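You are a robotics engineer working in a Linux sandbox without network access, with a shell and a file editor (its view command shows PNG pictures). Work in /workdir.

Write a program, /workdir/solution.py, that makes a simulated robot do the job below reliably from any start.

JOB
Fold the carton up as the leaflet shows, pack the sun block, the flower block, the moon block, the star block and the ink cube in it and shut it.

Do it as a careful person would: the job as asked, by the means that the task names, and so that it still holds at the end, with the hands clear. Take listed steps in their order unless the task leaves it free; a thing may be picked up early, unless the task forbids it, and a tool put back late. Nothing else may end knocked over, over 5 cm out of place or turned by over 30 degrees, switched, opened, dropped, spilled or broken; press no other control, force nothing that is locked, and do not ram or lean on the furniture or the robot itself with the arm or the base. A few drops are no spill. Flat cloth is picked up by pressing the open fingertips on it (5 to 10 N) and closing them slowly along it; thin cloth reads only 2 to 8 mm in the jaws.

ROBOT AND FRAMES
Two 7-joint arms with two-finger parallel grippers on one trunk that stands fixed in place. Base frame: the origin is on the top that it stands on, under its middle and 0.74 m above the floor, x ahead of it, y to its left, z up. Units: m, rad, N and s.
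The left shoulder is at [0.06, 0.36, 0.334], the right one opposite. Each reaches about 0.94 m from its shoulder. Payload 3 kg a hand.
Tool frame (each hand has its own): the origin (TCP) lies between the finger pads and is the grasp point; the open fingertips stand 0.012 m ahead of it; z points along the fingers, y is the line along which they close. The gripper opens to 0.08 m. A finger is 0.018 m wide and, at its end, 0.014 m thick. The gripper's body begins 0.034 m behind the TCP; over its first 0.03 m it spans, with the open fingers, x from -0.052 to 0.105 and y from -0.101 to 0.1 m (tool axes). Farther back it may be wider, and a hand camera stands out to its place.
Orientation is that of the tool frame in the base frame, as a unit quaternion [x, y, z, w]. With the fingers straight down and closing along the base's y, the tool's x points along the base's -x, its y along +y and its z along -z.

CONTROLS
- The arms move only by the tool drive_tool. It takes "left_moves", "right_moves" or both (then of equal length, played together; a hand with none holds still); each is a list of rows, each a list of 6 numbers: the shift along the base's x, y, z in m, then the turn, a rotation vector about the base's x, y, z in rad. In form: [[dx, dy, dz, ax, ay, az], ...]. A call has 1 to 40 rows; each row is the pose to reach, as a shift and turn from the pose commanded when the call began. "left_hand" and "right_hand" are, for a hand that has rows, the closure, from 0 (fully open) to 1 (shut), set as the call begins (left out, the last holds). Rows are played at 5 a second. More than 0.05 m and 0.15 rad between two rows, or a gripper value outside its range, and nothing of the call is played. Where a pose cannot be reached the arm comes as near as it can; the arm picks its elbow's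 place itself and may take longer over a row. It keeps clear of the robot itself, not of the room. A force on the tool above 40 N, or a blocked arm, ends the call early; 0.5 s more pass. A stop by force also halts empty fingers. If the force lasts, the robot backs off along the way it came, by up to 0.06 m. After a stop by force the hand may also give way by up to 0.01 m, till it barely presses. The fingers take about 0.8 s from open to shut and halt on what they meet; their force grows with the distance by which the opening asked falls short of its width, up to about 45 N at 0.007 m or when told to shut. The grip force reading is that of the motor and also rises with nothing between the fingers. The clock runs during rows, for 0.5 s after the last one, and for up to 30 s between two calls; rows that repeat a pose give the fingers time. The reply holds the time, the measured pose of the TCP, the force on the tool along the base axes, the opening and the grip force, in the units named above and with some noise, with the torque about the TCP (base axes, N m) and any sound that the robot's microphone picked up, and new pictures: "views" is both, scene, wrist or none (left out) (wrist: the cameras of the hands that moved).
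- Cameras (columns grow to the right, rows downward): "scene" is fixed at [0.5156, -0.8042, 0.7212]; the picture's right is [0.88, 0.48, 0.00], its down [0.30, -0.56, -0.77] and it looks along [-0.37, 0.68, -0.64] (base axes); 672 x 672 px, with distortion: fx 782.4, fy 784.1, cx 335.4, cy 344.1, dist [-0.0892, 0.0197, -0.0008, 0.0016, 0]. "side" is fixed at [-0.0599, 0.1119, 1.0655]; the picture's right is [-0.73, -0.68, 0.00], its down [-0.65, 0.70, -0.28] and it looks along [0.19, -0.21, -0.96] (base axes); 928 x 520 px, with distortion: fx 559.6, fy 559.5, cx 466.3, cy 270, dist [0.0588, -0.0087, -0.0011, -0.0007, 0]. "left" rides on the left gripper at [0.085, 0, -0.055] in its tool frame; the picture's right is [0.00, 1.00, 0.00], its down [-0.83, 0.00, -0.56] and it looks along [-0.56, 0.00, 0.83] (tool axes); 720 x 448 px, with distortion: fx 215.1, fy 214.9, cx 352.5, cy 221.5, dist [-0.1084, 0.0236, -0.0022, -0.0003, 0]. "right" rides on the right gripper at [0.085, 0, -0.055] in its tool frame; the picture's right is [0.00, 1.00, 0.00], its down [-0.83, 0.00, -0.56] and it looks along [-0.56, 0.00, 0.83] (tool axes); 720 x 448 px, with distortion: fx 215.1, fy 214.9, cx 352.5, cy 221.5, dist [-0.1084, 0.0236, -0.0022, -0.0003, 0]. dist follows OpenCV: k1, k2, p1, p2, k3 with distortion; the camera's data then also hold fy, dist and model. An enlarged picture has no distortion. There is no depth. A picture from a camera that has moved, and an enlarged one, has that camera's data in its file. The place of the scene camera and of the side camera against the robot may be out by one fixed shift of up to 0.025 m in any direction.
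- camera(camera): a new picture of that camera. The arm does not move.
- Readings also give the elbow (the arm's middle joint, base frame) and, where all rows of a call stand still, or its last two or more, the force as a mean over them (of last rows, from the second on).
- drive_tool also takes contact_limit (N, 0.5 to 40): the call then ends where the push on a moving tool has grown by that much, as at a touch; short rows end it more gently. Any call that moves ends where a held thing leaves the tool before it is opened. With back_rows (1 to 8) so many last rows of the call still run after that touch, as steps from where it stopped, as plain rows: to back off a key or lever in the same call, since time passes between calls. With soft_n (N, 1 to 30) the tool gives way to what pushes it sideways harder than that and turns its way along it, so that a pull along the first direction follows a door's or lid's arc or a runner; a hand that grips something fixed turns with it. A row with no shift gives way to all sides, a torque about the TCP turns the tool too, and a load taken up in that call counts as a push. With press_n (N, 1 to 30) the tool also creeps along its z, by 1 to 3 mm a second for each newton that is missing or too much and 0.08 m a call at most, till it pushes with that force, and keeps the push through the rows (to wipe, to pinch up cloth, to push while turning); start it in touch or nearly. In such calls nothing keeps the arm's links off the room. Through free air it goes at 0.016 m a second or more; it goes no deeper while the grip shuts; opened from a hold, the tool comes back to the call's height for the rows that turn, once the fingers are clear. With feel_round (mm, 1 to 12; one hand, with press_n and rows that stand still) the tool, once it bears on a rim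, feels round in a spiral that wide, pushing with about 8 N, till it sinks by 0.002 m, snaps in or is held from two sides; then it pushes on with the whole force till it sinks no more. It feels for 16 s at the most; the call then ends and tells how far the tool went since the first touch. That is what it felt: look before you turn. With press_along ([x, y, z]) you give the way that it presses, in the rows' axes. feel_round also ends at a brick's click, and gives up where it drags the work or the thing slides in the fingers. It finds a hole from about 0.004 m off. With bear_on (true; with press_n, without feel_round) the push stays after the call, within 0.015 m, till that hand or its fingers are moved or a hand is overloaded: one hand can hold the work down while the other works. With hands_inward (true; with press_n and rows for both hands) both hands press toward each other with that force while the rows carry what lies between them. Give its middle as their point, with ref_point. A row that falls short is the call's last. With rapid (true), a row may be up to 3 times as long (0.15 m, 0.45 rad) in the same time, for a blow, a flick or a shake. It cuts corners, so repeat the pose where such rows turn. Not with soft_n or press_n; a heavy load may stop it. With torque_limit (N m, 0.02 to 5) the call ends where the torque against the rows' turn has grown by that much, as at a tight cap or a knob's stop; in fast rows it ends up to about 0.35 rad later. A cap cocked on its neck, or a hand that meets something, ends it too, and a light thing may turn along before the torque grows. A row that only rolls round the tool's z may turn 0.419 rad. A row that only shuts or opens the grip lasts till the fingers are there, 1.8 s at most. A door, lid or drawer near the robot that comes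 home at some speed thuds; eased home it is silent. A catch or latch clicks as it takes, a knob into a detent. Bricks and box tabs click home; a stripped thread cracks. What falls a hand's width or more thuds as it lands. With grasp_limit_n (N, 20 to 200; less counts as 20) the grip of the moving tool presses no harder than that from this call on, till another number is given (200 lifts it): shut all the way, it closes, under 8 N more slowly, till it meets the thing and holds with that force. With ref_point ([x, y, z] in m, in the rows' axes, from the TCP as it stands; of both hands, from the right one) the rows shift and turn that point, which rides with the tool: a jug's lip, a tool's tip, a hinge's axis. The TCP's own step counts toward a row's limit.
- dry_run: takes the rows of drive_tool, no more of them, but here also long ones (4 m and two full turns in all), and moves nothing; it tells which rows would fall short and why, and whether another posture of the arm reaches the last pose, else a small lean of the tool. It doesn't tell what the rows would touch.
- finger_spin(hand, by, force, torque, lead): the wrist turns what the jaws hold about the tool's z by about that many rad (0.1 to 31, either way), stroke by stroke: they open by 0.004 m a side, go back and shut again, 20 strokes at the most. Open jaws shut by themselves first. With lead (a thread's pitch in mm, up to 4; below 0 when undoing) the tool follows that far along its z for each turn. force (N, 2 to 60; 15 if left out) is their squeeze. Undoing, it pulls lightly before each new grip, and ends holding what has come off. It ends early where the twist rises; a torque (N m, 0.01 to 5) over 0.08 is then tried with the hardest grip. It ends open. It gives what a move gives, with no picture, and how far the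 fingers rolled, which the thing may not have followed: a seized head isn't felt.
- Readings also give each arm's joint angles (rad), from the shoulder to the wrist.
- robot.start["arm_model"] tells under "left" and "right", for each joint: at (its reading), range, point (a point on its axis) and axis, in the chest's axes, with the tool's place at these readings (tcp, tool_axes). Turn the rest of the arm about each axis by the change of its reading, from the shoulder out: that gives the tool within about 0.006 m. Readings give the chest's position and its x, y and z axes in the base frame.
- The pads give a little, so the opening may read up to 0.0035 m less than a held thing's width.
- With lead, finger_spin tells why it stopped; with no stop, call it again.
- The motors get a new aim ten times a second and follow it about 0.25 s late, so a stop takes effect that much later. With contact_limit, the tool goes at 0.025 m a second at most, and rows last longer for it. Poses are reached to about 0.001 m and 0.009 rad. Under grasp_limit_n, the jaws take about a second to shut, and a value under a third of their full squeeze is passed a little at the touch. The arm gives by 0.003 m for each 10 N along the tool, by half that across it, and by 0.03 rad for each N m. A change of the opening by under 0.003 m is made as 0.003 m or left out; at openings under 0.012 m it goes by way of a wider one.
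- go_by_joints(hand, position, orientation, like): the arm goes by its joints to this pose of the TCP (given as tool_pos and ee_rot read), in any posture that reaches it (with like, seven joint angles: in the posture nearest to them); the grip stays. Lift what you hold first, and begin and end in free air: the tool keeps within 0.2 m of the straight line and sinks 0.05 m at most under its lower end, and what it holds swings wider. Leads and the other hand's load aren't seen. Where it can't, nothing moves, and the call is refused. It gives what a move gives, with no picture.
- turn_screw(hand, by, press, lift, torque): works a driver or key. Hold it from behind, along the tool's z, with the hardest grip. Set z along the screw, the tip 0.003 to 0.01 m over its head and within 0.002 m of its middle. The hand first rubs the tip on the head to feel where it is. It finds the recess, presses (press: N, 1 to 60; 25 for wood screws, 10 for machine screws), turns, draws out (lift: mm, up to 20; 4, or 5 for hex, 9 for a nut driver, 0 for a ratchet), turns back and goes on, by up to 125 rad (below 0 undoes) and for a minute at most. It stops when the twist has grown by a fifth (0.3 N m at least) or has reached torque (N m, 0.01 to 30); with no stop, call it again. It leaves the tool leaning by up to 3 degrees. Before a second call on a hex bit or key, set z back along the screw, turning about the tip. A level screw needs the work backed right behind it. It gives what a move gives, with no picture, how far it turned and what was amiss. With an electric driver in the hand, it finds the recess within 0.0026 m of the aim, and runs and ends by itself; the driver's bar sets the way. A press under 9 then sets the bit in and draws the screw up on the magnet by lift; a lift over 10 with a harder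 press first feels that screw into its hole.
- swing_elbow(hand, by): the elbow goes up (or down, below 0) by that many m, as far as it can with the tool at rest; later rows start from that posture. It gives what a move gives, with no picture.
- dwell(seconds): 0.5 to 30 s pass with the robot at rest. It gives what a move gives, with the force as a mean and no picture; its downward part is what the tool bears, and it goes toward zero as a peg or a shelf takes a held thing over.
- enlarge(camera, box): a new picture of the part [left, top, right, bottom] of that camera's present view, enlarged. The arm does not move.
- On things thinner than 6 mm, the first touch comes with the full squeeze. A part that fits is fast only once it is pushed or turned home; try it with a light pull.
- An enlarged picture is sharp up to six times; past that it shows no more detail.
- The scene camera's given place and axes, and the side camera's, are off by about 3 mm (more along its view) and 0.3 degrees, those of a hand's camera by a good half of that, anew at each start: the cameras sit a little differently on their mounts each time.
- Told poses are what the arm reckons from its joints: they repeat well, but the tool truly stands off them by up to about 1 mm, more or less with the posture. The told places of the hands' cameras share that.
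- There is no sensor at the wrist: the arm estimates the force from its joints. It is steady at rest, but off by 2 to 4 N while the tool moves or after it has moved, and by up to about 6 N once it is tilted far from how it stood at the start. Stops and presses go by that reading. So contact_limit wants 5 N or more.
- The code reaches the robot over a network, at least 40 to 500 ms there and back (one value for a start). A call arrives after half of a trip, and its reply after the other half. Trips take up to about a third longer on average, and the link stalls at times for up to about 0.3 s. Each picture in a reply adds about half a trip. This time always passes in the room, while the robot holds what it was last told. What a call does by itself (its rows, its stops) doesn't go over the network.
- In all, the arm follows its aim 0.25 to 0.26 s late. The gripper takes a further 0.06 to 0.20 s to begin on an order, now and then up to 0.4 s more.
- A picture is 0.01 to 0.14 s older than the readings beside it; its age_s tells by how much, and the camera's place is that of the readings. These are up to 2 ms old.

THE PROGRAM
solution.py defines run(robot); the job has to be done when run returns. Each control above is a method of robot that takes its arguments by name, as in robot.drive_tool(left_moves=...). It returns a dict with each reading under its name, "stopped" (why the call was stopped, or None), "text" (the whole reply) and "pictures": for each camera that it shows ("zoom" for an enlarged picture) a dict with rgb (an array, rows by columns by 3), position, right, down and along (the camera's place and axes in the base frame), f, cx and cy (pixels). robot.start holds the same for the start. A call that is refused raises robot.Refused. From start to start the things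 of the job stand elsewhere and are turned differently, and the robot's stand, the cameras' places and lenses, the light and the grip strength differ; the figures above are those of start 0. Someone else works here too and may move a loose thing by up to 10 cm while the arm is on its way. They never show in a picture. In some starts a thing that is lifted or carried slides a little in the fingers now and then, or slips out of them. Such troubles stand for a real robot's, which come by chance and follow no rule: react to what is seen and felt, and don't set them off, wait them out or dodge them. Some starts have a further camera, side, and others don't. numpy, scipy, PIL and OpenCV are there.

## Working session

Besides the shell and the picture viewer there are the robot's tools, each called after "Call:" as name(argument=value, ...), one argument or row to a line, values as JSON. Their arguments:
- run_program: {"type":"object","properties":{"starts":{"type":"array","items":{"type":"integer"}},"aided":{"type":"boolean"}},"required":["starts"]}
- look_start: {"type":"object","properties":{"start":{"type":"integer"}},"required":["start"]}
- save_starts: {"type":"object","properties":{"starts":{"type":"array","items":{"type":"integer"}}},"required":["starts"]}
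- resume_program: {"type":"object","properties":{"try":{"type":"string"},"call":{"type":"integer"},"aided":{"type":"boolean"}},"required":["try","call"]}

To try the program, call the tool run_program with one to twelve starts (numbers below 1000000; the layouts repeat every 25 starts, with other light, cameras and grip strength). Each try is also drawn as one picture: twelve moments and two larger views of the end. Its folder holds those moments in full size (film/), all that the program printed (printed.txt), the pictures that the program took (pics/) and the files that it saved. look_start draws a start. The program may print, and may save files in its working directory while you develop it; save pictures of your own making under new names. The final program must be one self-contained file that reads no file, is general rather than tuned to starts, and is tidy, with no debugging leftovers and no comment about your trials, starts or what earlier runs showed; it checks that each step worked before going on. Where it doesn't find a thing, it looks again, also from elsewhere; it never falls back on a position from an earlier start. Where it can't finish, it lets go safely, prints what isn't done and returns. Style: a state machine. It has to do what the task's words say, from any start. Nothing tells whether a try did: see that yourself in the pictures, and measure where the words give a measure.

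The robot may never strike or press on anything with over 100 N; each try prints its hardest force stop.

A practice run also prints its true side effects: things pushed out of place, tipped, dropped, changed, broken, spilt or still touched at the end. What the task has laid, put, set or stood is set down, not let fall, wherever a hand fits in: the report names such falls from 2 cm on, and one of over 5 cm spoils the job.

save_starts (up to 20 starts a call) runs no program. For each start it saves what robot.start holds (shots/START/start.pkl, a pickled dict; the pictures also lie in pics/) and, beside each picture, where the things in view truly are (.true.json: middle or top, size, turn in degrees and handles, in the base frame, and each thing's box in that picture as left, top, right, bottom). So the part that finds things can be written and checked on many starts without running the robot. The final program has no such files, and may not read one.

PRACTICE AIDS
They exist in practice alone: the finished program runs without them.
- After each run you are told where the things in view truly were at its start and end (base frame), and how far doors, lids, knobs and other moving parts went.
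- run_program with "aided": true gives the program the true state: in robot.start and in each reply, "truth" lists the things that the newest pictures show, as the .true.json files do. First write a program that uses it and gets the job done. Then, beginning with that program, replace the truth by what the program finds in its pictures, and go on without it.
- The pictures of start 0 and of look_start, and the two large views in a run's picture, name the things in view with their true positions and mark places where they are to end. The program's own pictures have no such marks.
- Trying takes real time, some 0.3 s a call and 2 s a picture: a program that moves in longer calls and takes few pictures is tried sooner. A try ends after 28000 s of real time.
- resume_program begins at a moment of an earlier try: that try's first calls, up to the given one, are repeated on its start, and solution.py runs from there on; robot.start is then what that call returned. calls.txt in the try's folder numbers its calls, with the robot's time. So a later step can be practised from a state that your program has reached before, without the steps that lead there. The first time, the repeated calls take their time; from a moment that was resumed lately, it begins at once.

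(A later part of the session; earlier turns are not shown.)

Call:
run_program(
  starts=[500,501,502,503,504,505,506,507,508,509,510,511],
  aided=false,
)

```text
start 500: the program ran to its end; ended at 958 s after 427 calls; force stops 1, the hardest at 40 N; side effects: none; picture: runs/108_start500/film.png
truly, at the start (base frame, m): carton middle [0.136, -0.174, 0.002], turned 165.0 degrees; sun block middle [0.053, 0.096, 0.014], turned -85.0 degrees; carton inside top [0.136, -0.175, 0.003], turned 165.0 degrees; flower block middle [0.114, 0.101, 0.014], turned -85.0 degrees; moon block middle [0.236, 0.111, 0.014], turned -85.0 degrees; star block middle [0.296, 0.116, 0.014], turned -85.0 degrees; ink cube middle [0.175, 0.106, 0.014], turned -85.0 degrees; yellow t-shirt middle [0.481, 0.3, 0.036], its own corners (two of the hem, then the upper outer ends) [[0.402, 0.295, 0.005], [0.474, 0.303, 0.005], [0.53, 0.201, 0.005], [0.426, 0.376, 0.005]], the middle of its top edge [0.565, 0.277, 0.009], 20% lying open; blue basket middle [0.478, 0.29, 0.04], turned -90.0 degrees; box folding leaflet middle [0.461, -0.238, 0.133], turned -96.0 degrees
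truly, at the end (base frame, m): carton middle [0.195, -0.069, 0.002], turned -166.0 degrees; sun block middle [0.213, -0.026, 0.013], turned -75.0 degrees; carton inside top [0.195, -0.071, 0.003], turned -166.0 degrees; flower block middle [0.159, -0.041, 0.013], turned -76.0 degrees; moon block middle [0.222, -0.062, 0.013], turned 14.0 degrees; star block middle [0.168, -0.075, 0.013], turned 14.0 degrees; ink cube middle [0.204, -0.105, 0.013], turned -76.0 degrees; box folding leaflet middle [0.465, -0.24, 0.133], turned -96.0 degrees; fabric ink pad middle [0.506, -0.622, 0.015], turned -84.0 degrees; folded yellow t-shirt middle [0.163, -0.635, 0.031], turned -89.0 degrees; folded yellow t-shirt middle [0.173, -0.631, 0.01], turned -91.0 degrees; green tray middle [0.508, -0.66, 0.008], turned -87.0 degrees; fabric stamp middle [0.51, -0.7, 0.035], turned -90.0 degrees; carton left lid wing middle [0.269, -0.054, 0.032], turned to 93.6 degrees (shut 90.0, open 0.0); carton left back ear middle [0.264, -0.122, 0.026], turned to 89.4 degrees (shut 90.0, open 0.0); carton left side middle [0.274, -0.049, 0.026], turned to 89.4 degrees (shut 90.0, open 0.0)
truly, parts that move: carton left front ear turns from 90 (shut) to 0 (open) degrees: -0 at the start, -2.2 to 142.1 on the way, 89.6 at the end; carton left lid wing turns from 90 (shut) to 0 (open) degrees: 0 at the start, 0 to 157.2 on the way, 93.6 at the end; carton inner wall turns from 90 (shut) to 0 (open) degrees: 0 at the start, 0 to 108.1 on the way, 89.6 at the end; carton wall top turns from 90 (shut) to 0 (open) degrees: -0 at the start, -0.2 to 97.5 on the way, 89.6 at the end; carton front wall turns from 90 (shut) to 0 (open) degrees: -0 at the start, -0 to 90.6 on the way, 89.4 at the end; carton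 left back ear turns from 90 (shut) to 0 (open) degrees: 0 at the start, -2.3 to 142 on the way, 89.4 at the end; carton lid flap turns from 90 (shut) to 0 (open) degrees: 0 at the start, 0 to 114.8 on the way, 86.9 at the end; carton right front ear turns from 90 (shut) to 0 (open) degrees: -0 at the start, -0 to 150.3 on the way, 89.6 at the end

start 501: the program ran to its end; ended at 1003 s after 443 calls; force stops 0; side effects: none; picture: runs/108_start501/film.png
truly, at the start (base frame, m): carton middle [0.144, 0.151, 0.002], turned -4.0 degrees; sun block middle [0.251, -0.142, 0.014], turned 88.0 degrees; carton inside top [0.144, 0.153, 0.003], turned -4.0 degrees; flower block middle [0.19, -0.14, 0.014], turned 88.0 degrees; moon block middle [0.068, -0.134, 0.014], turned 88.0 degrees; star block middle [0.007, -0.132, 0.014], turned 88.0 degrees; ink cube middle [0.129, -0.137, 0.014], turned 88.0 degrees; desk fan speed dial middle [0.65, -0.705, 0.107], turned to 0.0 degrees (shut 0.0, open 120.0); desk fan middle [0.65, -0.775, 0.26], turned 180.0 degrees
truly, at the end (base frame, m): carton middle [0.189, 0.052, 0.002], turned -19.0 degrees; sun block middle [0.203, 0.007, 0.013], turned -19.0 degrees; carton inside top [0.19, 0.053, 0.003], turned -19.0 degrees; flower block middle [0.151, 0.029, 0.013], turned -19.0 degrees; moon block middle [0.215, 0.044, 0.013], turned 72.0 degrees; star block middle [0.162, 0.061, 0.013], turned 71.0 degrees; ink cube middle [0.2, 0.086, 0.013], turned 72.0 degrees; folded yellow t-shirt middle [0.087, 0.585, 0.031], turned 91.0 degrees; folded yellow t-shirt middle [0.077, 0.581, 0.01], turned 89.0 degrees; carton right front ear middle [0.217, -0.03, 0.026], turned to 89.6 degrees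 (shut 90.0, open 0.0); order tray middle [0.129, -0.136, 0.005], turned 178.0 degrees
truly, parts that move: desk fan speed dial turns from 0 (shut) to 120 (open) degrees: 0 at the start, 0 to 0 on the way, 0 at the end; desk fan vanes turns from 0 (shut) to 180 (open) degrees: 0 at the start, 0 to 0 on the way, 0 at the end; carton right front ear turns from 90 (shut) to 0 (open) degrees: -0 at the start, -1.9 to 140.9 on the way, 89.6 at the end; carton inner wall turns from 90 (shut) to 0 (open) degrees: 0 at the start, 0 to 121.5 on the way, 97.9 at the end; carton wall top turns from 90 (shut) to 0 (open) degrees: -0 at the start, -0.3 to 81.7 on the way, 81.1 at the end; carton front wall turns from 90 (shut) to 0 (open) degrees: -0 at the start, -0 to 90.6 on the way, 89.5 at the end; carton right side turns from 90 (shut) to 0 (open) degrees: -0 at the start, -0 to 135.9 on the way, 89.9 at the end; carton right lid wing turns from 90 (shut) to 0 (open) degrees: 0 at the start, 0 to 157.9 on the way, 94 at the end

start 502: the program ran to its end; ended at 1029 s after 448 calls; force stops 0; side effects: none; picture: runs/108_start502/film.png
truly, at the start (base frame, m): carton middle [0.129, -0.153, 0.002], turned -179.0 degrees; sun block middle [0.042, 0.113, 0.014], turned -88.0 degrees; carton inside top [0.129, -0.154, 0.003], turned -179.0 degrees; flower block middle [0.103, 0.115, 0.014], turned -88.0 degrees; moon block middle [0.225, 0.12, 0.014], turned -88.0 degrees; star block middle [0.286, 0.122, 0.014], turned -88.0 degrees; ink cube middle [0.164, 0.118, 0.014], turned -88.0 degrees; yellow t-shirt middle [0.481, 0.3, 0.036], its own corners (two of the hem, then the upper outer ends) [[0.402, 0.295, 0.005], [0.474, 0.303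, 0.005], [0.53, 0.201, 0.005], [0.426, 0.376, 0.005]], the middle of its top edge [0.565, 0.277, 0.009], 20% lying open; blue basket middle [0.478, 0.29, 0.04], turned -90.0 degrees; box folding leaflet middle [0.473, -0.155, 0.133], turned -84.0 degrees; carton left front ear middle [0.233, -0.053, 0.002], turned to -0.0 degrees (shut 90.0, open 0.0); carton left side middle [0.235, -0.15, 0.002], turned to -0.0 degrees (shut 90.0, open 0.0)
truly, at the end (base frame, m): carton middle [0.195, -0.068, 0.002], turned -166.0 degrees; sun block middle [0.216, -0.027, 0.013], turned -76.0 degrees; carton inside top [0.195, -0.07, 0.003], turned -166.0 degrees; flower block middle [0.161, -0.041, 0.013], turned -76.0 degrees; moon block middle [0.224, -0.063, 0.013], turned 14.0 degrees; star block middle [0.172, -0.079, 0.013], turned 14.0 degrees; ink cube middle [0.205, -0.104, 0.013], turned -76.0 degrees; box folding leaflet middle [0.477, -0.153, 0.133], turned -83.0 degrees; fabric ink pad middle [0.506, -0.622, 0.015], turned -84.0 degrees; folded yellow t-shirt middle [0.163, -0.635, 0.031], turned -89.0 degrees; folded yellow t-shirt middle [0.173, -0.631, 0.01], turned -91.0 degrees; green tray middle [0.508, -0.66, 0.008], turned -87.0 degrees; fabric stamp middle [0.51, -0.7, 0.035], turned -90.0 degrees; carton left lid wing middle [0.27, -0.054, 0.032], turned to 92.9 degrees (shut 90.0, open 0.0); carton left back ear middle [0.264, -0.122, 0.026], turned to 89.4 degrees (shut 90.0, open 0.0); carton left side middle [0.274, -0.049, 0.026], turned to 89.7 degrees (shut 90.0, open 0.0)
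truly, parts that move: carton left front ear turns from 90 (shut) to 0 (open) degrees: -0 at the start, -0.7 to 140.8 on the way, 89.6 at the end; carton left side turns from 90 (shut) to 0 (open) degrees: -0 at the start, -0 to 134.9 on the way, 89.7 at the end; carton left lid wing turns from 90 (shut) to 0 (open) degrees: 0 at the start, 0 to 156.3 on the way, 92.9 at the end; carton inner wall turns from 90 (shut) to 0 (open) degrees: 0 at the start, 0 to 106.8 on the way, 89.3 at the end; carton wall top turns from 90 (shut) to 0 (open) degrees: -0 at the start, -0.2 to 97.4 on the way, 89.8 at the end; carton front wall turns from 90 (shut) to 0 (open) degrees: -0 at the start, -0 to 90.6 on the way, 89.4 at the end; carton lid flap turns from 90 (shut) to 0 (open) degrees: 0 at the start, 0 to 116.3 on the way, 87.1 at the end; carton lid turns from 90 (shut) to 0 (open) degrees: 0 at the start, -2.6 to 92.8 on the way, 92.5 at the end

start 503: the program ran to its end; ended at 1004 s after 441 calls; force stops 0; side effects: none; picture: runs/108_start503/film.png
truly, at the start (base frame, m): carton middle [0.146, -0.139, 0.002], turned 166.0 degrees; sun block middle [0.027, 0.115, 0.014], turned -92.0 degrees; carton inside top [0.146, -0.141, 0.003], turned 166.0 degrees; flower block middle [0.088, 0.113, 0.014], turned -92.0 degrees; moon block middle [0.21, 0.11, 0.014], turned -92.0 degrees; star block middle [0.271, 0.108, 0.014], turned -92.0 degrees; ink cube middle [0.149, 0.112, 0.014], turned -92.0 degrees; box folding leaflet middle [0.452, -0.194, 0.133], turned -101.0 degrees; yellow t-shirt middle [0.481, 0.299, 0.036], its own corners (two of the hem, then the upper outer ends) [[0.402, 0.295, 0.005], [0.474, 0.303, 0.005],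 [0.53, 0.201, 0.005], [0.426, 0.376, 0.005]], the middle of its top edge [0.565, 0.276, 0.009], 20% lying open; blue basket middle [0.478, 0.29, 0.04], turned -90.0 degrees; carton left front ear middle [0.272, -0.07, 0.002], turned to -0.0 degrees (shut 90.0, open 0.0); carton left side middle [0.249, -0.165, 0.002], turned to -0.0 degrees (shut 90.0, open 0.0)
truly, at the end (base frame, m): carton middle [0.196, -0.052, 0.002], turned -164.0 degrees; sun block middle [0.214, -0.01, 0.013], turned -74.0 degrees; carton inside top [0.197, -0.054, 0.003], turned -164.0 degrees; flower block middle [0.16, -0.025, 0.013], turned -75.0 degrees; moon block middle [0.223, -0.046, 0.013], turned 16.0 degrees; star block middle [0.169, -0.061, 0.013], turned 16.0 degrees; ink cube middle [0.206, -0.088, 0.013], turned -76.0 degrees; box folding leaflet middle [0.455, -0.193, 0.133], turned -100.0 degrees; fabric ink pad middle [0.506, -0.622, 0.015], turned -84.0 degrees; folded yellow t-shirt middle [0.163, -0.635, 0.031], turned -89.0 degrees; folded yellow t-shirt middle [0.173, -0.631, 0.01], turned -91.0 degrees; green tray middle [0.508, -0.66, 0.008], turned -87.0 degrees; fabric stamp middle [0.51, -0.7, 0.035], turned -90.0 degrees; carton left back ear middle [0.267, -0.104, 0.026], turned to 89.4 degrees (shut 90.0, open 0.0); carton left lid wing middle [0.271, -0.036, 0.03], turned to 92.4 degrees (shut 90.0, open 0.0); carton left side middle [0.275, -0.03, 0.026], turned to 89.6 degrees (shut 90.0, open 0.0)
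truly, parts that move: carton left front ear turns from 90 (shut) to 0 (open) degrees: -0 at the start, -1.1 to 141.5 on the way, 89.6 at the end; carton left side turns from 90 (shut) to 0 (open) degrees: -0 at the start, -0 to 135.2 on the way, 89.6 at the end; carton left lid wing turns from 90 (shut) to 0 (open) degrees: 0 at the start, 0 to 157.3 on the way, 92.4 at the end; carton inner wall turns from 90 (shut) to 0 (open) degrees: 0 at the start, 0 to 105.2 on the way, 88.6 at the end; carton wall top turns from 90 (shut) to 0 (open) degrees: -0 at the start, -0.3 to 97.4 on the way, 90.6 at the end; carton front wall turns from 90 (shut) to 0 (open) degrees: -0 at the start, -0 to 90.6 on the way, 89.4 at the end; carton right front ear turns from 90 (shut) to 0 (open) degrees: -0 at the start, -0.5 to 152.1 on the way, 89.6 at the end; carton left back ear turns from 90 (shut) to 0 (open) degrees: 0 at the start, -1.1 to 141.6 on the way, 89.4 at the end

start 504: the program ran to its end; ended at 985 s after 424 calls; force stops 0; side effects: none; picture: runs/108_start504/film.png
truly, at the start (base frame, m): carton middle [0.123, -0.158, 0.002], turned 151.0 degrees; sun block middle [0.071, 0.113, 0.014], turned -91.0 degrees; carton inside top [0.122, -0.16, 0.003], turned 151.0 degrees; flower block middle [0.132, 0.112, 0.014], turned -91.0 degrees; moon block middle [0.254, 0.109, 0.014], turned -91.0 degrees; star block middle [0.315, 0.107, 0.014], turned -91.0 degrees; ink cube middle [0.193, 0.11, 0.014], turned -91.0 degrees; box folding leaflet middle [0.423, -0.196, 0.133], turned -90.0 degrees; yellow t-shirt middle [0.481, 0.3, 0.036], its own corners (two of the hem, then the upper outer ends) [[0.402, 0.295, 0.005], [0.474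, 0.303, 0.005], [0.53, 0.201, 0.005], [0.426, 0.376, 0.005]], the middle of its top edge [0.565, 0.277, 0.009], 20% lying open; blue basket middle [0.478, 0.29, 0.04], turned -90.0 degrees; carton left front ear middle [0.262, -0.124, 0.002], turned to -0.0 degrees (shut 90.0, open 0.0); carton left side middle [0.216, -0.209, 0.002], turned to -0.0 degrees (shut 90.0, open 0.0)
truly, at the end (base frame, m): carton middle [0.196, -0.072, 0.002], turned -165.0 degrees; sun block middle [0.215, -0.03, 0.013], turned -75.0 degrees; carton inside top [0.196, -0.074, 0.003], turned -165.0 degrees; flower block middle [0.162, -0.045, 0.013], turned -76.0 degrees; moon block middle [0.225, -0.067, 0.013], turned 15.0 degrees; star block middle [0.171, -0.081, 0.013], turned 15.0 degrees; ink cube middle [0.207, -0.109, 0.013], turned -75.0 degrees; box folding leaflet middle [0.427, -0.193, 0.133], turned -89.0 degrees; fabric ink pad middle [0.506, -0.622, 0.015], turned -84.0 degrees; folded yellow t-shirt middle [0.163, -0.635, 0.031], turned -89.0 degrees; folded yellow t-shirt middle [0.173, -0.631, 0.01], turned -91.0 degrees; green tray middle [0.508, -0.66, 0.008], turned -87.0 degrees; fabric stamp middle [0.51, -0.7, 0.035], turned -90.0 degrees; carton left back ear middle [0.266, -0.124, 0.026], turned to 89.4 degrees (shut 90.0, open 0.0); carton left lid wing middle [0.27, -0.056, 0.031], turned to 93.9 degrees (shut 90.0, open 0.0); carton left side middle [0.274, -0.051, 0.026], turned to 89.7 degrees (shut 90.0, open 0.0)
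truly, parts that move: carton left front ear turns from 90 (shut) to 0 (open) degrees: -0 at the start, -1 to 141.8 on the way, 89.6 at the end; carton left side turns from 90 (shut) to 0 (open) degrees: -0 at the start, -0 to 135.2 on the way, 89.7 at the end; carton inner wall turns from 90 (shut) to 0 (open) degrees: 0 at the start, 0 to 107.2 on the way, 88.3 at the end; carton wall top turns from 90 (shut) to 0 (open) degrees: -0 at the start, -0.3 to 97.8 on the way, 90.9 at the end; carton front wall turns from 90 (shut) to 0 (open) degrees: -0 at the start, -0 to 90.6 on the way, 89.4 at the end; carton right front ear turns from 90 (shut) to 0 (open) degrees: -0 at the start, -0.6 to 150.9 on the way, 89.6 at the end; carton left lid wing turns from 90 (shut) to 0 (open) degrees: 0 at the start, 0 to 157.6 on the way, 93.9 at the end; carton left back ear turns from 90 (shut) to 0 (open) degrees: 0 at the start, -1.1 to 141.6 on the way, 89.4 at the end

start 505: the program ran to its end; ended at 1109 s after 449 calls; force stops 0; side effects: none; picture: runs/108_start505/film.png
truly, at the start (base frame, m): carton middle [0.183, -0.108, 0.002], turned -146.0 degrees; sun block middle [0.022, 0.133, 0.014], turned -85.0 degrees; carton inside top [0.184, -0.109, 0.003], turned -146.0 degrees; flower block middle [0.082, 0.138, 0.014], turned -85.0 degrees; moon block middle [0.204, 0.15, 0.014], turned -85.0 degrees; star block middle [0.265, 0.156, 0.014], turned -85.0 degrees; ink cube middle [0.143, 0.144, 0.014], turned -85.0 degrees; box folding leaflet middle [0.51, -0.051, 0.133], turned -89.0 degrees; carton left back ear middle [0.324, -0.128, 0.002], turned to 0.0 degrees (shut 90.0, open 0.0); yellow t-shirt middle [0.481, 0.349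, 0.036], its own corners (two of the hem, then the upper outer ends) [[0.402, 0.345, 0.005], [0.474, 0.353, 0.005], [0.53, 0.251, 0.005], [0.426, 0.426, 0.005]], the middle of its top edge [0.565, 0.326, 0.009], 20% lying open; carton left lid wing middle [0.369, -0.212, 0.002], turned to 0.0 degrees (shut 90.0, open 0.0); blue basket middle [0.478, 0.34, 0.04], turned -90.0 degrees; carton left side middle [0.271, -0.048, 0.002], turned to -0.0 degrees (shut 90.0, open 0.0); carton back wall middle [0.237, -0.188, 0.002], turned to -0.0 degrees (shut 90.0, open 0.0); carton lid middle [0.288, -0.263, 0.002], turned to 0.0 degrees (shut 90.0, open 0.0); carton left front ear middle [0.216, 0.032, 0.002], turned to -0.0 degrees (shut 90.0, open 0.0)
truly, at the end (base frame, m): carton middle [0.196, -0.071, 0.002], turned -165.0 degrees; sun block middle [0.215, -0.029, 0.013], turned -75.0 degrees; carton inside top [0.196, -0.072, 0.003], turned -165.0 degrees; flower block middle [0.161, -0.042, 0.013], turned -75.0 degrees; moon block middle [0.224, -0.063, 0.013], turned 14.0 degrees; star block middle [0.169, -0.076, 0.013], turned 15.0 degrees; ink cube middle [0.206, -0.105, 0.013], turned -76.0 degrees; box folding leaflet middle [0.513, -0.05, 0.133], turned -88.0 degrees; fabric ink pad middle [0.506, -0.572, 0.015], turned -84.0 degrees; folded yellow t-shirt middle [0.163, -0.585, 0.031], turned -89.0 degrees; folded yellow t-shirt middle [0.173, -0.581, 0.01], turned -91.0 degrees; fabric stamp middle [0.51, -0.65, 0.035], turned -90.0 degrees; green tray middle [0.508, -0.61, 0.008], turned -87.0 degrees; carton left lid wing middle [0.27, -0.055, 0.032], turned to 93.8 degrees (shut 90.0, open 0.0); carton left back ear middle [0.265, -0.123, 0.026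], turned to 89.4 degrees (shut 90.0, open 0.0); carton left side middle [0.275, -0.05, 0.026], turned to 89.6 degrees (shut 90.0, open 0.0)
truly, parts that move: carton left back ear turns from 90 (shut) to 0 (open) degrees: 0 at the start, -1 to 142.8 on the way, 89.4 at the end; carton left lid wing turns from 90 (shut) to 0 (open) degrees: 0 at the start, 0 to 157.4 on the way, 93.8 at the end; carton left side turns from 90 (shut) to 0 (open) degrees: -0 at the start, -0 to 135.1 on the way, 89.6 at the end; carton back wall turns from 90 (shut) to 0 (open) degrees: -0 at the start, -0.8 to 90.5 on the way, 87.4 at the end; carton lid turns from 90 (shut) to 0 (open) degrees: 0 at the start, -2.2 to 92.3 on the way, 92.3 at the end; carton left front ear turns from 90 (shut) to 0 (open) degrees: -0 at the start, -1 to 141.5 on the way, 89.6 at the end; carton lid flap turns from 90 (shut) to 0 (open) degrees: 0 at the start, 0 to 115.7 on the way, 87.3 at the end; carton front wall turns from 90 (shut) to 0 (open) degrees: -0 at the start, -0 to 90.6 on the way, 89.4 at the end

start 506: the program ran to its end; ended at 1080 s after 433 calls; force stops 0; side effects: none; picture: runs/108_start506/film.png
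truly, at the start (base frame, m): carton middle [0.137, -0.119, 0.002], turned 174.0 degrees; sun block middle [0.069, 0.113, 0.014], turned -94.0 degrees; carton inside top [0.137, -0.121, 0.003], turned 174.0 degrees; flower block middle [0.13, 0.109, 0.014], turned -94.0 degrees; moon block middle [0.251, 0.1, 0.014], turned -94.0 degrees; star block middle [0.312, 0.095, 0.014], turned -94.0 degrees; ink cube middle [0.191, 0.104, 0.014], turned -94.0 degrees; yellow t-shirt middle [0.481, 0.299, 0.036], its own corners (two of the hem, then the upper outer ends) [[0.402, 0.295, 0.005], [0.474, 0.303, 0.005], [0.53, 0.201, 0.005], [0.426, 0.376, 0.005]], the middle of its top edge [0.565, 0.276, 0.009], 20% lying open; box folding leaflet middle [0.421, -0.248, 0.133], turned -88.0 degrees; blue basket middle [0.478, 0.29, 0.04], turned -90.0 degrees; carton left side middle [0.242, -0.13, 0.002], turned to -0.0 degrees (shut 90.0, open 0.0)
truly, at the end (base frame, m): carton middle [0.196, -0.066, 0.002], turned -166.0 degrees; sun block middle [0.213, -0.026, 0.013], turned -76.0 degrees; carton inside top [0.196, -0.068, 0.003], turned -166.0 degrees; flower block middle [0.158, -0.039, 0.013], turned -78.0 degrees; moon block middle [0.22, -0.06, 0.013], turned 14.0 degrees; star block middle [0.166, -0.072, 0.013], turned 13.0 degrees; ink cube middle [0.203, -0.102, 0.013], turned -76.0 degrees; box folding leaflet middle [0.423, -0.246, 0.133], turned -88.0 degrees; fabric ink pad middle [0.506, -0.622, 0.015], turned -84.0 degrees; folded yellow t-shirt middle [0.163, -0.635, 0.031], turned -89.0 degrees; folded yellow t-shirt middle [0.173, -0.631, 0.01], turned -91.0 degrees; green tray middle [0.508, -0.66, 0.008], turned -87.0 degrees; fabric stamp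 middle [0.51, -0.7, 0.035], turned -90.0 degrees; carton left lid wing middle [0.27, -0.052, 0.032], turned to 93.1 degrees (shut 90.0, open 0.0); carton left back ear middle [0.265, -0.12, 0.026], turned to 89.4 degrees (shut 90.0, open 0.0); carton left side middle [0.275, -0.047, 0.026], turned to 89.5 degrees (shut 90.0, open 0.0)
truly, parts that move: carton left side turns from 90 (shut) to 0 (open) degrees: -0 at the start, -0 to 135.9 on the way, 89.5 at the end; carton left front ear turns from 90 (shut) to 0 (open) degrees: -0 at the start, -1.9 to 141.5 on the way, 89.6 at the end; carton wall top turns from 90 (shut) to 0 (open) degrees: -0 at the start, -0.3 to 98.3 on the way, 90 at the end; carton inner wall turns from 90 (shut) to 0 (open) degrees: 0 at the start, 0 to 107.3 on the way, 89.2 at the end; carton front wall turns from 90 (shut) to 0 (open) degrees: -0 at the start, -0 to 90.6 on the way, 89.4 at the end; carton left lid wing turns from 90 (shut) to 0 (open) degrees: 0 at the start, 0 to 156.2 on the way, 93.1 at the end; carton lid flap turns from 90 (shut) to 0 (open) degrees: 0 at the start, 0 to 116.3 on the way, 87 at the end; carton left back ear turns from 90 (shut) to 0 (open) degrees: 0 at the start, -1.9 to 141.8 on the way, 89.4 at the end

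start 507: the program ran to its end; ended at 1057 s after 451 calls; force stops 0; side effects: none; picture: runs/108_start507/film.png
truly, at the start (base frame, m): carton middle [0.107, -0.189, 0.002], turned 162.0 degrees; sun block middle [0.035, 0.104, 0.014], turned -85.0 degrees; carton inside top [0.107, -0.19, 0.003], turned 162.0 degrees; flower block middle [0.096, 0.109, 0.014], turned -85.0 degrees; moon block middle [0.218, 0.119, 0.014], turned -85.0 degrees; star block middle [0.278, 0.125, 0.014], turned -85.0 degrees; ink cube middle [0.157, 0.114, 0.014], turned -85.0 degrees; yellow t-shirt middle [0.481, 0.299, 0.036], its own corners (two of the hem, then the upper outer ends) [[0.402, 0.295, 0.005], [0.474, 0.303, 0.005], [0.53, 0.201, 0.005], [0.426, 0.376, 0.005]], the middle of its top edge [0.565, 0.276, 0.009], 20% lying open; blue basket middle [0.478, 0.29, 0.04], turned -90.0 degrees; box folding leaflet middle [0.401, -0.256, 0.133], turned -92.0 degrees; carton left front ear middle [0.238, -0.129, 0.002], turned to -0.0 degrees (shut 90.0, open 0.0); carton left side middle [0.208, -0.222, 0.002], turned to -0.0 degrees (shut 90.0, open 0.0)
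truly, at the end (base frame, m): carton middle [0.196, -0.061, 0.002], turned -165.0 degrees; sun block middle [0.215, -0.018, 0.013], turned -75.0 degrees; carton inside top [0.197, -0.062, 0.003], turned -165.0 degrees; flower block middle [0.161, -0.032, 0.013], turned -76.0 degrees; moon block middle [0.225, -0.053, 0.013], turned 15.0 degrees; star block middle [0.17, -0.068, 0.013], turned 15.0 degrees; ink cube middle [0.208, -0.097, 0.013], turned -75.0 degrees; box folding leaflet middle [0.407, -0.254, 0.133], turned -91.0 degrees; fabric ink pad middle [0.506, -0.622, 0.015], turned -84.0 degrees; folded yellow t-shirt middle [0.163, -0.635, 0.031], turned -89.0 degrees; folded yellow t-shirt middle [0.173, -0.631, 0.01], turned -91.0 degrees; green tray middle [0.508, -0.66, 0.008], turned -87.0 degrees; fabric stamp middle [0.51, -0.7, 0.035], turned -90.0 degrees; carton left back ear middle [0.267, -0.112, 0.026], turned to 89.4 degrees (shut 90.0, open 0.0); carton left lid wing middle [0.271, -0.045, 0.03], turned to 91.7 degrees (shut 90.0, open 0.0); carton left side middle [0.275, -0.039, 0.026], turned to 89.6 degrees (shut 90.0, open 0.0)
truly, parts that move: carton left front ear turns from 90 (shut) to 0 (open) degrees: -0 at the start, -1 to 141.5 on the way, 89.6 at the end; carton left side turns from 90 (shut) to 0 (open) degrees: -0 at the start, -0 to 135.1 on the way, 89.6 at the end; carton inner wall turns from 90 (shut) to 0 (open) degrees: 0 at the start, 0 to 107.7 on the way, 89.3 at the end; carton wall top turns from 90 (shut) to 0 (open) degrees: -0 at the start, -0.1 to 98.2 on the way, 89.8 at the end; carton front wall turns from 90 (shut) to 0 (open) degrees: -0 at the start, -0 to 90.6 on the way, 89.4 at the end; carton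 left lid wing turns from 90 (shut) to 0 (open) degrees: 0 at the start, 0 to 156.1 on the way, 91.7 at the end; carton left back ear turns from 90 (shut) to 0 (open) degrees: 0 at the start, -1 to 142.7 on the way, 89.4 at the end; carton right front ear turns from 90 (shut) to 0 (open) degrees: -0 at the start, -0.2 to 151 on the way, 89.6 at the end

start 508: the program ran to its end; ended at 975 s after 426 calls; force stops 0; side effects: none; picture: runs/108_start508/film.png
truly, at the start (base frame, m): carton middle [0.13, -0.146, 0.002], turned 172.0 degrees; sun block middle [0.043, 0.131, 0.014], turned -87.0 degrees; carton inside top [0.13, -0.148, 0.003], turned 172.0 degrees; flower block middle [0.104, 0.134, 0.014], turned -87.0 degrees; moon block middle [0.226, 0.142, 0.014], turned -87.0 degrees; star block middle [0.287, 0.145, 0.014], turned -87.0 degrees; ink cube middle [0.165, 0.138, 0.014], turned -87.0 degrees; yellow t-shirt middle [0.481, 0.349, 0.036], its own corners (two of the hem, then the upper outer ends) [[0.402, 0.345, 0.005], [0.474, 0.353, 0.005], [0.53, 0.251, 0.005], [0.426, 0.426, 0.005]], the middle of its top edge [0.565, 0.326, 0.009], 20% lying open; blue basket middle [0.478, 0.34, 0.04], turned -90.0 degrees; box folding leaflet middle [0.4, -0.226, 0.133], turned -95.0 degrees
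truly, at the end (base frame, m): carton middle [0.195, -0.07, 0.002], turned -166.0 degrees; sun block middle [0.216, -0.029, 0.013], turned -77.0 degrees; carton inside top [0.196, -0.072, 0.003], turned -166.0 degrees; flower block middle [0.162, -0.044, 0.013], turned -77.0 degrees; moon block middle [0.224, -0.065, 0.013], turned 13.0 degrees; star block middle [0.169, -0.079, 0.013], turned 14.0 degrees; ink cube middle [0.205, -0.107, 0.013], turned -76.0 degrees; box folding leaflet middle [0.402, -0.223, 0.133], turned -95.0 degrees; fabric ink pad middle [0.506, -0.572, 0.015], turned -84.0 degrees; folded yellow t-shirt middle [0.163, -0.585, 0.031], turned -89.0 degrees; folded yellow t-shirt middle [0.173, -0.581, 0.01], turned -91.0 degrees; fabric stamp middle [0.51, -0.65, 0.035], turned -90.0 degrees; green tray middle [0.508, -0.61, 0.008], turned -87.0 degrees; carton left lid wing middle [0.27, -0.056, 0.034], turned to 93.2 degrees (shut 90.0, open 0.0); carton left back ear middle [0.264, -0.124, 0.026], turned to 89.4 degrees (shut 90.0, open 0.0); carton left side middle [0.275, -0.051, 0.026], turned to 89.2 degrees (shut 90.0, open 0.0)
truly, parts that move: carton left lid wing turns from 90 (shut) to 0 (open) degrees: 0 at the start, 0 to 156.6 on the way, 93.2 at the end; carton left front ear turns from 90 (shut) to 0 (open) degrees: -0 at the start, -0.6 to 140.5 on the way, 89.6 at the end; carton inner wall turns from 90 (shut) to 0 (open) degrees: 0 at the start, 0 to 107.8 on the way, 89.3 at the end; carton wall top turns from 90 (shut) to 0 (open) degrees: -0 at the start, -0.2 to 97.5 on the way, 89.9 at the end; carton front wall turns from 90 (shut) to 0 (open) degrees: -0 at the start, -0 to 90.6 on the way, 89.4 at the end; carton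 left side turns from 90 (shut) to 0 (open) degrees: -0 at the start, -0 to 134.8 on the way, 89.2 at the end; carton left back ear turns from 90 (shut) to 0 (open) degrees: 0 at the start, -0.7 to 140.8 on the way, 89.4 at the end; carton lid flap turns from 90 (shut) to 0 (open) degrees: 0 at the start, 0 to 116.3 on the way, 88.3 at the end

start 509: the program ran to its end; ended at 1008 s after 423 calls; force stops 0; side effects: none; picture: runs/108_start509/film.png
truly, at the start (base frame, m): carton middle [0.191, -0.113, 0.002], turned 148.0 degrees; sun block middle [0.041, 0.165, 0.014], turned -97.0 degrees; carton inside top [0.19, -0.115, 0.003], turned 148.0 degrees; flower block middle [0.102, 0.157, 0.014], turned -97.0 degrees; moon block middle [0.223, 0.141, 0.014], turned -97.0 degrees; star block middle [0.283, 0.133, 0.014], turned -97.0 degrees; ink cube middle [0.162, 0.149, 0.014], turned -97.0 degrees; box folding leaflet middle [0.497, -0.111, 0.133], turned -99.0 degrees; yellow t-shirt middle [0.481, 0.349, 0.036], its own corners (two of the hem, then the upper outer ends) [[0.402, 0.345, 0.005], [0.474, 0.353, 0.005], [0.53, 0.251, 0.005], [0.426, 0.426, 0.005]], the middle of its top edge [0.565, 0.326, 0.009], 20% lying open; blue basket middle [0.478, 0.34, 0.04], turned -90.0 degrees; carton left front ear middle [0.333, -0.086, 0.002], turned to -0.0 degrees (shut 90.0, open 0.0); carton inner wall middle [0.271, 0.016, 0.002], turned to 0.0 degrees (shut 90.0, open 0.0); carton left side middle [0.282, -0.169, 0.002], turned to -0.0 degrees (shut 90.0, open 0.0); carton wall top middle [0.257, -0.008, 0.002], turned to -0.0 degrees (shut 90.0, open 0.0); carton front wall middle [0.242, -0.032, 0.002], turned to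 -0.0 degrees (shut 90.0, open 0.0)
truly, at the end (base frame, m): carton middle [0.196, -0.069, 0.002], turned -166.0 degrees; carton inside top [0.196, -0.071, 0.003], turned -166.0 degrees; moon block middle [0.221, -0.065, 0.013], turned 14.0 degrees; star block middle [0.167, -0.078, 0.013], turned 14.0 degrees; ink cube middle [0.203, -0.106, 0.013], turned -76.0 degrees; box folding leaflet middle [0.497, -0.111, 0.133], turned -99.0 degrees; fabric ink pad middle [0.506, -0.572, 0.015], turned -84.0 degrees; folded yellow t-shirt middle [0.163, -0.585, 0.031], turned -89.0 degrees; folded yellow t-shirt middle [0.173, -0.581, 0.01], turned -91.0 degrees; fabric stamp middle [0.51, -0.65, 0.035], turned -90.0 degrees; green tray middle [0.508, -0.61, 0.008], turned -87.0 degrees; carton left lid wing middle [0.27, -0.054, 0.034], turned to 93.1 degrees (shut 90.0, open 0.0); carton left back ear middle [0.265, -0.122, 0.026], turned to 89.4 degrees (shut 90.0, open 0.0); carton left side middle [0.275, -0.049, 0.026], turned to 89.3 degrees (shut 90.0, open 0.0); carton lid middle [0.198, -0.076, 0.053], turned to 90.8 degrees (shut 90.0, open 0.0)
truly, parts that move: carton left front ear turns from 90 (shut) to 0 (open) degrees: -0 at the start, -1 to 139.4 on the way, 89.6 at the end; carton inner wall turns from 90 (shut) to 0 (open) degrees: 0 at the start, 0 to 107.5 on the way, 89.7 at the end; carton left side turns from 90 (shut) to 0 (open) degrees: -0 at the start, -0 to 135.2 on the way, 89.3 at the end; carton wall top turns from 90 (shut) to 0 (open) degrees: -0 at the start, -0.3 to 97.2 on the way, 89.5 at the end; carton front wall turns from 90 (shut) to 0 (open) degrees: -0 at the start, -0 to 90.6 on the way, 89.4 at the end; carton right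 front ear turns from 90 (shut) to 0 (open) degrees: -0 at the start, -0.1 to 153.1 on the way, 89.6 at the end; carton right side turns from 90 (shut) to 0 (open) degrees: -0 at the start, -0 to 134.3 on the way, 89.2 at the end; carton left lid wing turns from 90 (shut) to 0 (open) degrees: 0 at the start, 0 to 156.2 on the way, 93.1 at the end

start 510: the program ran to its end; ended at 1186 s after 459 calls; force stops 0; side effects: none; picture: runs/108_start510/film.png
truly, at the start (base frame, m): carton middle [0.162, -0.109, 0.002], turned -173.0 degrees; sun block middle [0.059, 0.13, 0.014], turned -87.0 degrees; carton inside top [0.162, -0.111, 0.003], turned -173.0 degrees; flower block middle [0.12, 0.133, 0.014], turned -87.0 degrees; moon block middle [0.242, 0.14, 0.014], turned -87.0 degrees; star block middle [0.303, 0.143, 0.014], turned -87.0 degrees; ink cube middle [0.181, 0.136, 0.014], turned -87.0 degrees; box folding leaflet middle [0.496, -0.122, 0.133], turned -83.0 degrees; yellow t-shirt middle [0.481, 0.349, 0.036], its own corners (two of the hem, then the upper outer ends) [[0.402, 0.345, 0.005], [0.474, 0.353, 0.005], [0.53, 0.251, 0.005], [0.426, 0.426, 0.005]], the middle of its top edge [0.565, 0.326, 0.009], 20% lying open; blue basket middle [0.478, 0.34, 0.04], turned -90.0 degrees
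truly, at the end (base frame, m): carton middle [0.194, -0.066, 0.002], turned -166.0 degrees; carton inside top [0.195, -0.068, 0.003], turned -166.0 degrees; flower block middle [0.158, -0.039, 0.013], turned -76.0 degrees; moon block middle [0.221, -0.059, 0.013], turned 15.0 degrees; star block middle [0.166, -0.072, 0.013], turned 15.0 degrees; ink cube middle [0.204, -0.102, 0.013], turned -76.0 degrees; box folding leaflet middle [0.501, -0.121, 0.133], turned -83.0 degrees; fabric ink pad middle [0.506, -0.572, 0.015], turned -84.0 degrees; folded yellow t-shirt middle [0.163, -0.585, 0.031], turned -89.0 degrees; folded yellow t-shirt middle [0.173, -0.581, 0.01], turned -91.0 degrees; fabric stamp middle [0.51, -0.65, 0.035], turned -90.0 degrees; green tray middle [0.508, -0.61, 0.008], turned -87.0 degrees; carton left lid wing middle [0.269, -0.052, 0.032], turned to 94.6 degrees (shut 90.0, open 0.0); carton left back ear middle [0.263, -0.12, 0.026], turned to 89.4 degrees (shut 90.0, open 0.0); carton left side middle [0.274, -0.046, 0.026], turned to 89.5 degrees (shut 90.0, open 0.0); carton lid middle [0.196, -0.073, 0.05], turned to 92.9 degrees (shut 90.0, open 0.0)
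truly, parts that move: carton left back ear turns from 90 (shut) to 0 (open) degrees: 0 at the start, -1.3 to 142.4 on the way, 89.4 at the end; carton left side turns from 90 (shut) to 0 (open) degrees: -0 at the start, -0 to 135.4 on the way, 89.5 at the end; carton lid flap turns from 90 (shut) to 0 (open) degrees: 0 at the start, 0 to 115.8 on the way, 86.7 at the end; carton left lid wing turns from 90 (shut) to 0 (open) degrees: 0 at the start, 0 to 158.7 on the way, 94.6 at the end; carton left front ear turns from 90 (shut) to 0 (open) degrees: -0 at the start, -1.3 to 143 on the way, 89.6 at the end; carton front wall turns from 90 (shut) to 0 (open) degrees: -0 at the start, -0 to 90.6 on the way, 89.4 at the end; carton wall top turns from 90 (shut) to 0 (open) degrees: -0 at the start, -0.2 to 97.7 on the way, 89.8 at the end; carton inner wall turns from 90 (shut) to 0 (open) degrees: 0 at the start, 0 to 105.4 on the way, 89.4 at the end

start 511: the program ran to its end; ended at 1076 s after 419 calls; force stops 0; side effects: none; picture: runs/108_start511/film.png
truly, at the start (base frame, m): carton middle [0.138, -0.196, 0.002], turned -176.0 degrees; sun block middle [0.025, 0.113, 0.014], turned -90.0 degrees; carton inside top [0.138, -0.198, 0.003], turned -176.0 degrees; flower block middle [0.086, 0.113, 0.014], turned -90.0 degrees; moon block middle [0.208, 0.113, 0.014], turned -90.0 degrees; star block middle [0.269, 0.113, 0.014], turned -90.0 degrees; ink cube middle [0.147, 0.113, 0.014], turned -90.0 degrees; box folding leaflet middle [0.445, -0.177, 0.133], turned -81.0 degrees; yellow t-shirt middle [0.481, 0.299, 0.036], its own corners (two of the hem, then the upper outer ends) [[0.402, 0.295, 0.005], [0.474, 0.303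, 0.005], [0.53, 0.201, 0.005], [0.426, 0.376, 0.005]], the middle of its top edge [0.565, 0.276, 0.009], 20% lying open; blue basket middle [0.478, 0.29, 0.04], turned -90.0 degrees; carton left side middle [0.244, -0.189, 0.002], turned to -0.0 degrees (shut 90.0, open 0.0); carton left front ear middle [0.237, -0.092, 0.002], turned to -0.0 degrees (shut 90.0, open 0.0); carton left back ear middle [0.251, -0.284, 0.002], turned to 0.0 degrees (shut 90.0, open 0.0)
truly, at the end (base frame, m): carton middle [0.195, -0.068, 0.002], turned -165.0 degrees; sun block middle [0.212, -0.024, 0.013], turned -76.0 degrees; carton inside top [0.195, -0.069, 0.003], turned -165.0 degrees; flower block middle [0.156, -0.039, 0.013], turned -75.0 degrees; moon block middle [0.221, -0.061, 0.013], turned 15.0 degrees; star block middle [0.166, -0.074, 0.013], turned 15.0 degrees; ink cube middle [0.202, -0.102, 0.013], turned -76.0 degrees; box folding leaflet middle [0.447, -0.173, 0.133], turned -81.0 degrees; fabric ink pad middle [0.506, -0.622, 0.015], turned -84.0 degrees; folded yellow t-shirt middle [0.163, -0.635, 0.031], turned -89.0 degrees; folded yellow t-shirt middle [0.173, -0.631, 0.01], turned -91.0 degrees; green tray middle [0.508, -0.66, 0.008], turned -87.0 degrees; fabric stamp middle [0.51, -0.7, 0.035], turned -90.0 degrees; carton left back ear middle [0.265, -0.12, 0.026], turned to 89.4 degrees (shut 90.0, open 0.0); carton left lid wing middle [0.269, -0.053, 0.031], turned to 93.8 degrees (shut 90.0, open 0.0); carton left side middle [0.274, -0.047, 0.026], turned to 89.5 degrees (shut 90.0, open 0.0)
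truly, parts that move: carton left side turns from 90 (shut) to 0 (open) degrees: -0 at the start, -0 to 135 on the way, 89.5 at the end; carton left front ear turns from 90 (shut) to 0 (open) degrees: -0 at the start, -0.9 to 142.7 on the way, 89.6 at the end; carton left back ear turns from 90 (shut) to 0 (open) degrees: 0 at the start, -0.9 to 140.2 on the way, 89.4 at the end; carton left lid wing turns from 90 (shut) to 0 (open) degrees: 0 at the start, 0 to 157.5 on the way, 93.8 at the end; carton lid flap turns from 90 (shut) to 0 (open) degrees: 0 at the start, 0 to 115.9 on the way, 86.5 at the end; carton inner wall turns from 90 (shut) to 0 (open) degrees: 0 at the start, 0 to 110.9 on the way, 89.6 at the end; carton wall top turns from 90 (shut) to 0 (open) degrees: -0 at the start, -0.2 to 98.3 on the way, 89.6 at the end; carton front wall turns from 90 (shut) to 0 (open) degrees: -0 at the start, -0 to 90.6 on the way, 89.4 at the end
```

```bash
cd /workdir; cp -r src bak/src_108; for s in 500 501 502 503 504 505 506 507 508 509 510 511; do echo "== $s"; grep -i "trouble\|not done\|Traceback" runs/108_start$s/printed.txt | head -5; done; cat lv sm; ./lg 108_start500 | grep STOP | cut -c1-200 | head
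```

```text
== 500
== 501
== 502
== 503
== 504
== 505
== 506
== 507
== 508
== 509
== 510
== 511
#!/bin/bash
# lv RUN : live part of a log, a call and its peek to a line
f=$(ls -d /workdir/runs/$1*|tail -1); sed -n '/=== live/,$p' $f/log.txt | grep -v ' camer$' | cut -c1-170 | awk '/^  peek/{sub(/  peek/,""); printf " |%s",$0; next}{printf "\n%s",$0}'; echo
#!/bin/bash
# sm RUN : troubles and the last state of each try
for f in /workdir/runs/$1*; do echo "== $(basename $f) $(date -r $f/solution.py +%H:%M)-$(date -r $f/log.txt +%H:%M) $(grep -c '^#' $f/log.txt) calls; $(grep '^STATE' $f/log.txt | cut -d' ' -f2 | uniq -c | awk '{printf "%s%s ",substr($2,index($2,"_")+1,5),$1}')"
awk '/^#/{n=$1} /Trouble|Not done|Error|heard: [^c]/{print n,$0}' $f/log.txt | cut -c1-130 | head -${2:-5}; done
#59 drive l=107,-142,12 F=-0,1,2 op=48 r=399,-141,13 F=1,0,-1 op=48 STOP stopped in row 6 (right hand): the force on the tool passed its limit at 40 N (the readings are from after the stop); th
#311 drive r=242,-28,34 F=1,-0,0 op=29 STOP stopped in row 7 (right hand): the force on the tool changed by as much as was asked; the commanded pose now lies on the
#359 drive r=289,-90,32 F=1,-2,-2 op=30 STOP stopped in row 7 (right hand): the force on the tool changed by as much as was asked; the commanded pose now lies on the
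```

View /workdir/runs/108_start501/film.png

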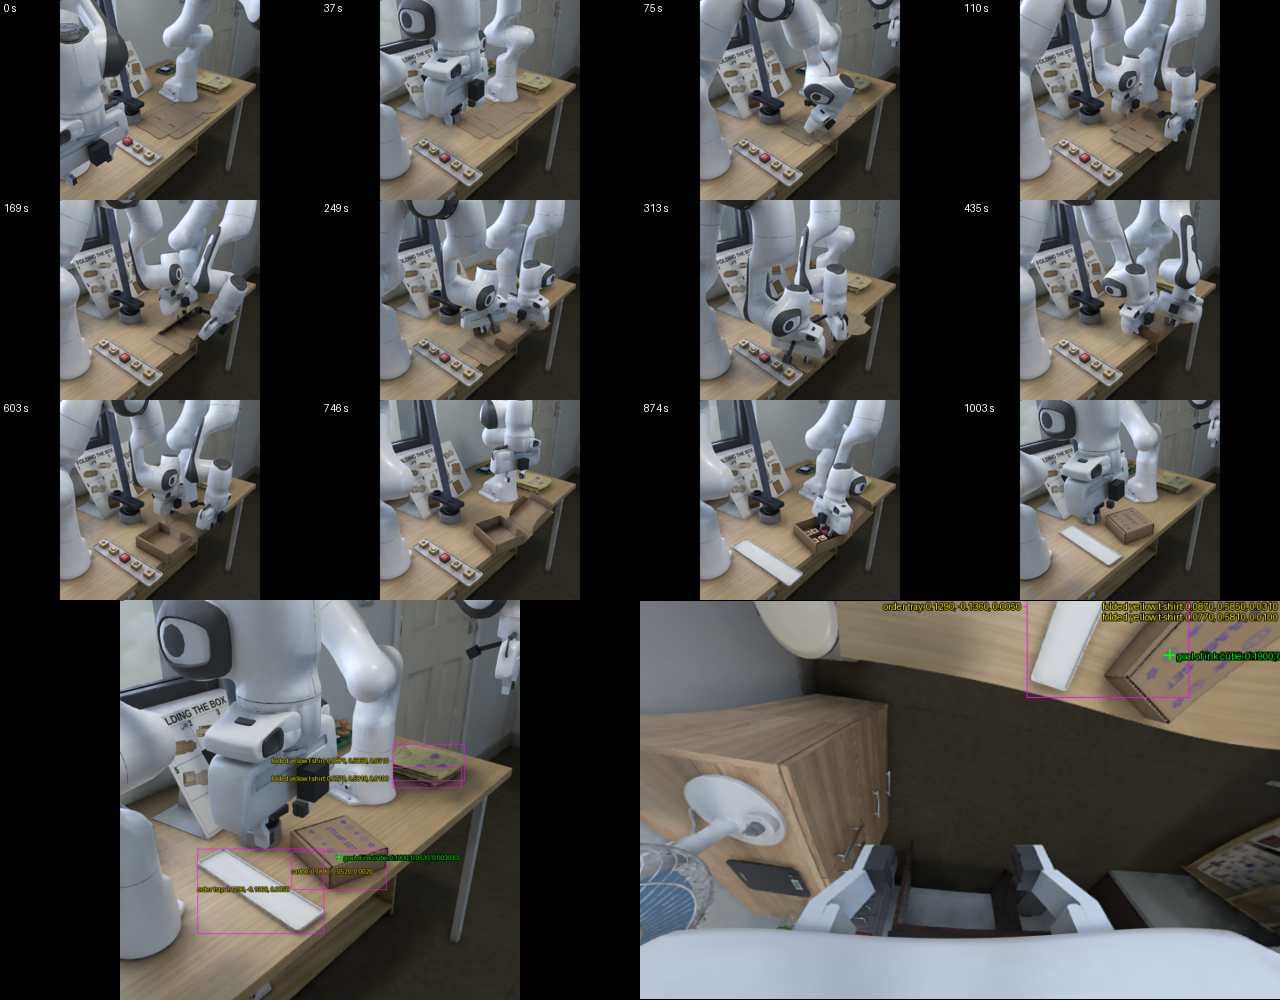

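```bash
cd /workdir; ./lg 108_start501 | awk '/STATE fold_front/{p=1} /STATE fold_wings/{p=0} p' | cut -c1-150 | tail -60; ./lg 108_start500 55 62 | cut -c1-150
```

```text
#158 STATE fold_front
#159   see [279. -11. 180.] q=0.50 ns=81 nfe=90 nbe=91 fs=78 ffe=84 fbe=84
#189 drive r=252,47,24 F=-2,-0,-1 op=13 STOP stopped in row 6 (right hand): the held thing left the tool; the commanded pose is now the measured one
#214 drive r=253,49,18 F=-2,-2,20 op=13 heard: click, click
/workdir/runs/108_start500
#55 drive l=129,-141,138 F=-1,1,2 op=48
#56 go_by r=398,-140,140 F=0,-1,0 op=18
#57 drive r=397,-140,138 F=-1,-0,-1 op=48
#58 drive l=107,-141,17 F=-0,0,0 op=48 r=399,-141,17 F=-0,0,-2 op=48
#59 drive l=107,-142,12 F=-0,1,2 op=48 r=399,-141,13 F=1,0,-1 op=48 STOP stopped in row 6 (right hand): the force on the tool passed its limit at 40 N
#60 drive l=114,-141,18 F=-8,2,-1 op=48 r=392,-140,19 F=6,-0,-0 op=49
#61 drive l=113,-140,19 F=-6,1,-0 op=48 r=391,-140,20 F=5,1,0 op=48
#62 drive l=113,-140,29 F=-6,-1,2 op=48 r=391,-140,27 F=6,-1,-2 op=48
```

```bash
cd /workdir; cat dev/m3.py; python3 dev/m3.py 108 | head -60
```

```text
import glob,re,os,sys
for r in sorted(glob.glob('/workdir/runs/'+sys.argv[1]+'_*')):
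    L=open(r+'/log.txt').read().split('\n')
    if 'STATE fold_front' not in L or 'STATE fold_wings' not in L: continue
    i=L.index('STATE fold_front'); e=L.index('STATE fold_wings'); s=''
    for k in range(i+25,e):
        m=re.search(r'[lr]=-?\d+,-?\d+,(-?\d+) F=\S+,(-?\d+) op=(\d+)',L[k])
        if m and int(m[1])<23 and ('dwell' in L[k+1]): s+=f' {m[3]}:{m[1]}/{m[2]}'+('!!' if 'passed its' in L[k] else '!' if 'STOP' in L[k] else '')
        s+='*'*L[k].count('click')
    print(os.path.basename(r),s)
108_start500  14:18/20** 22:18/18
108_start501  14:20/26 9:20/24 13:19/24 22:18/21 14:19/22 9:19/21 13:18/20** 22:18/17
108_start502  14:18/19** 22:17/18
108_start503  14:18/19** 22:17/20
108_start504  14:18/20** 22:18/20
108_start505  14:18/21** 22:18/18
108_start506  14:18/20** 22:17/19
108_start507  14:18/20** 22:17/18
108_start508  14:18/20** 22:17/20
108_start509  14:18/21** 22:17/20
108_start510  14:18/19** 22:17/16
108_start511  14:20/25 9:19/22** 22:17/19
```

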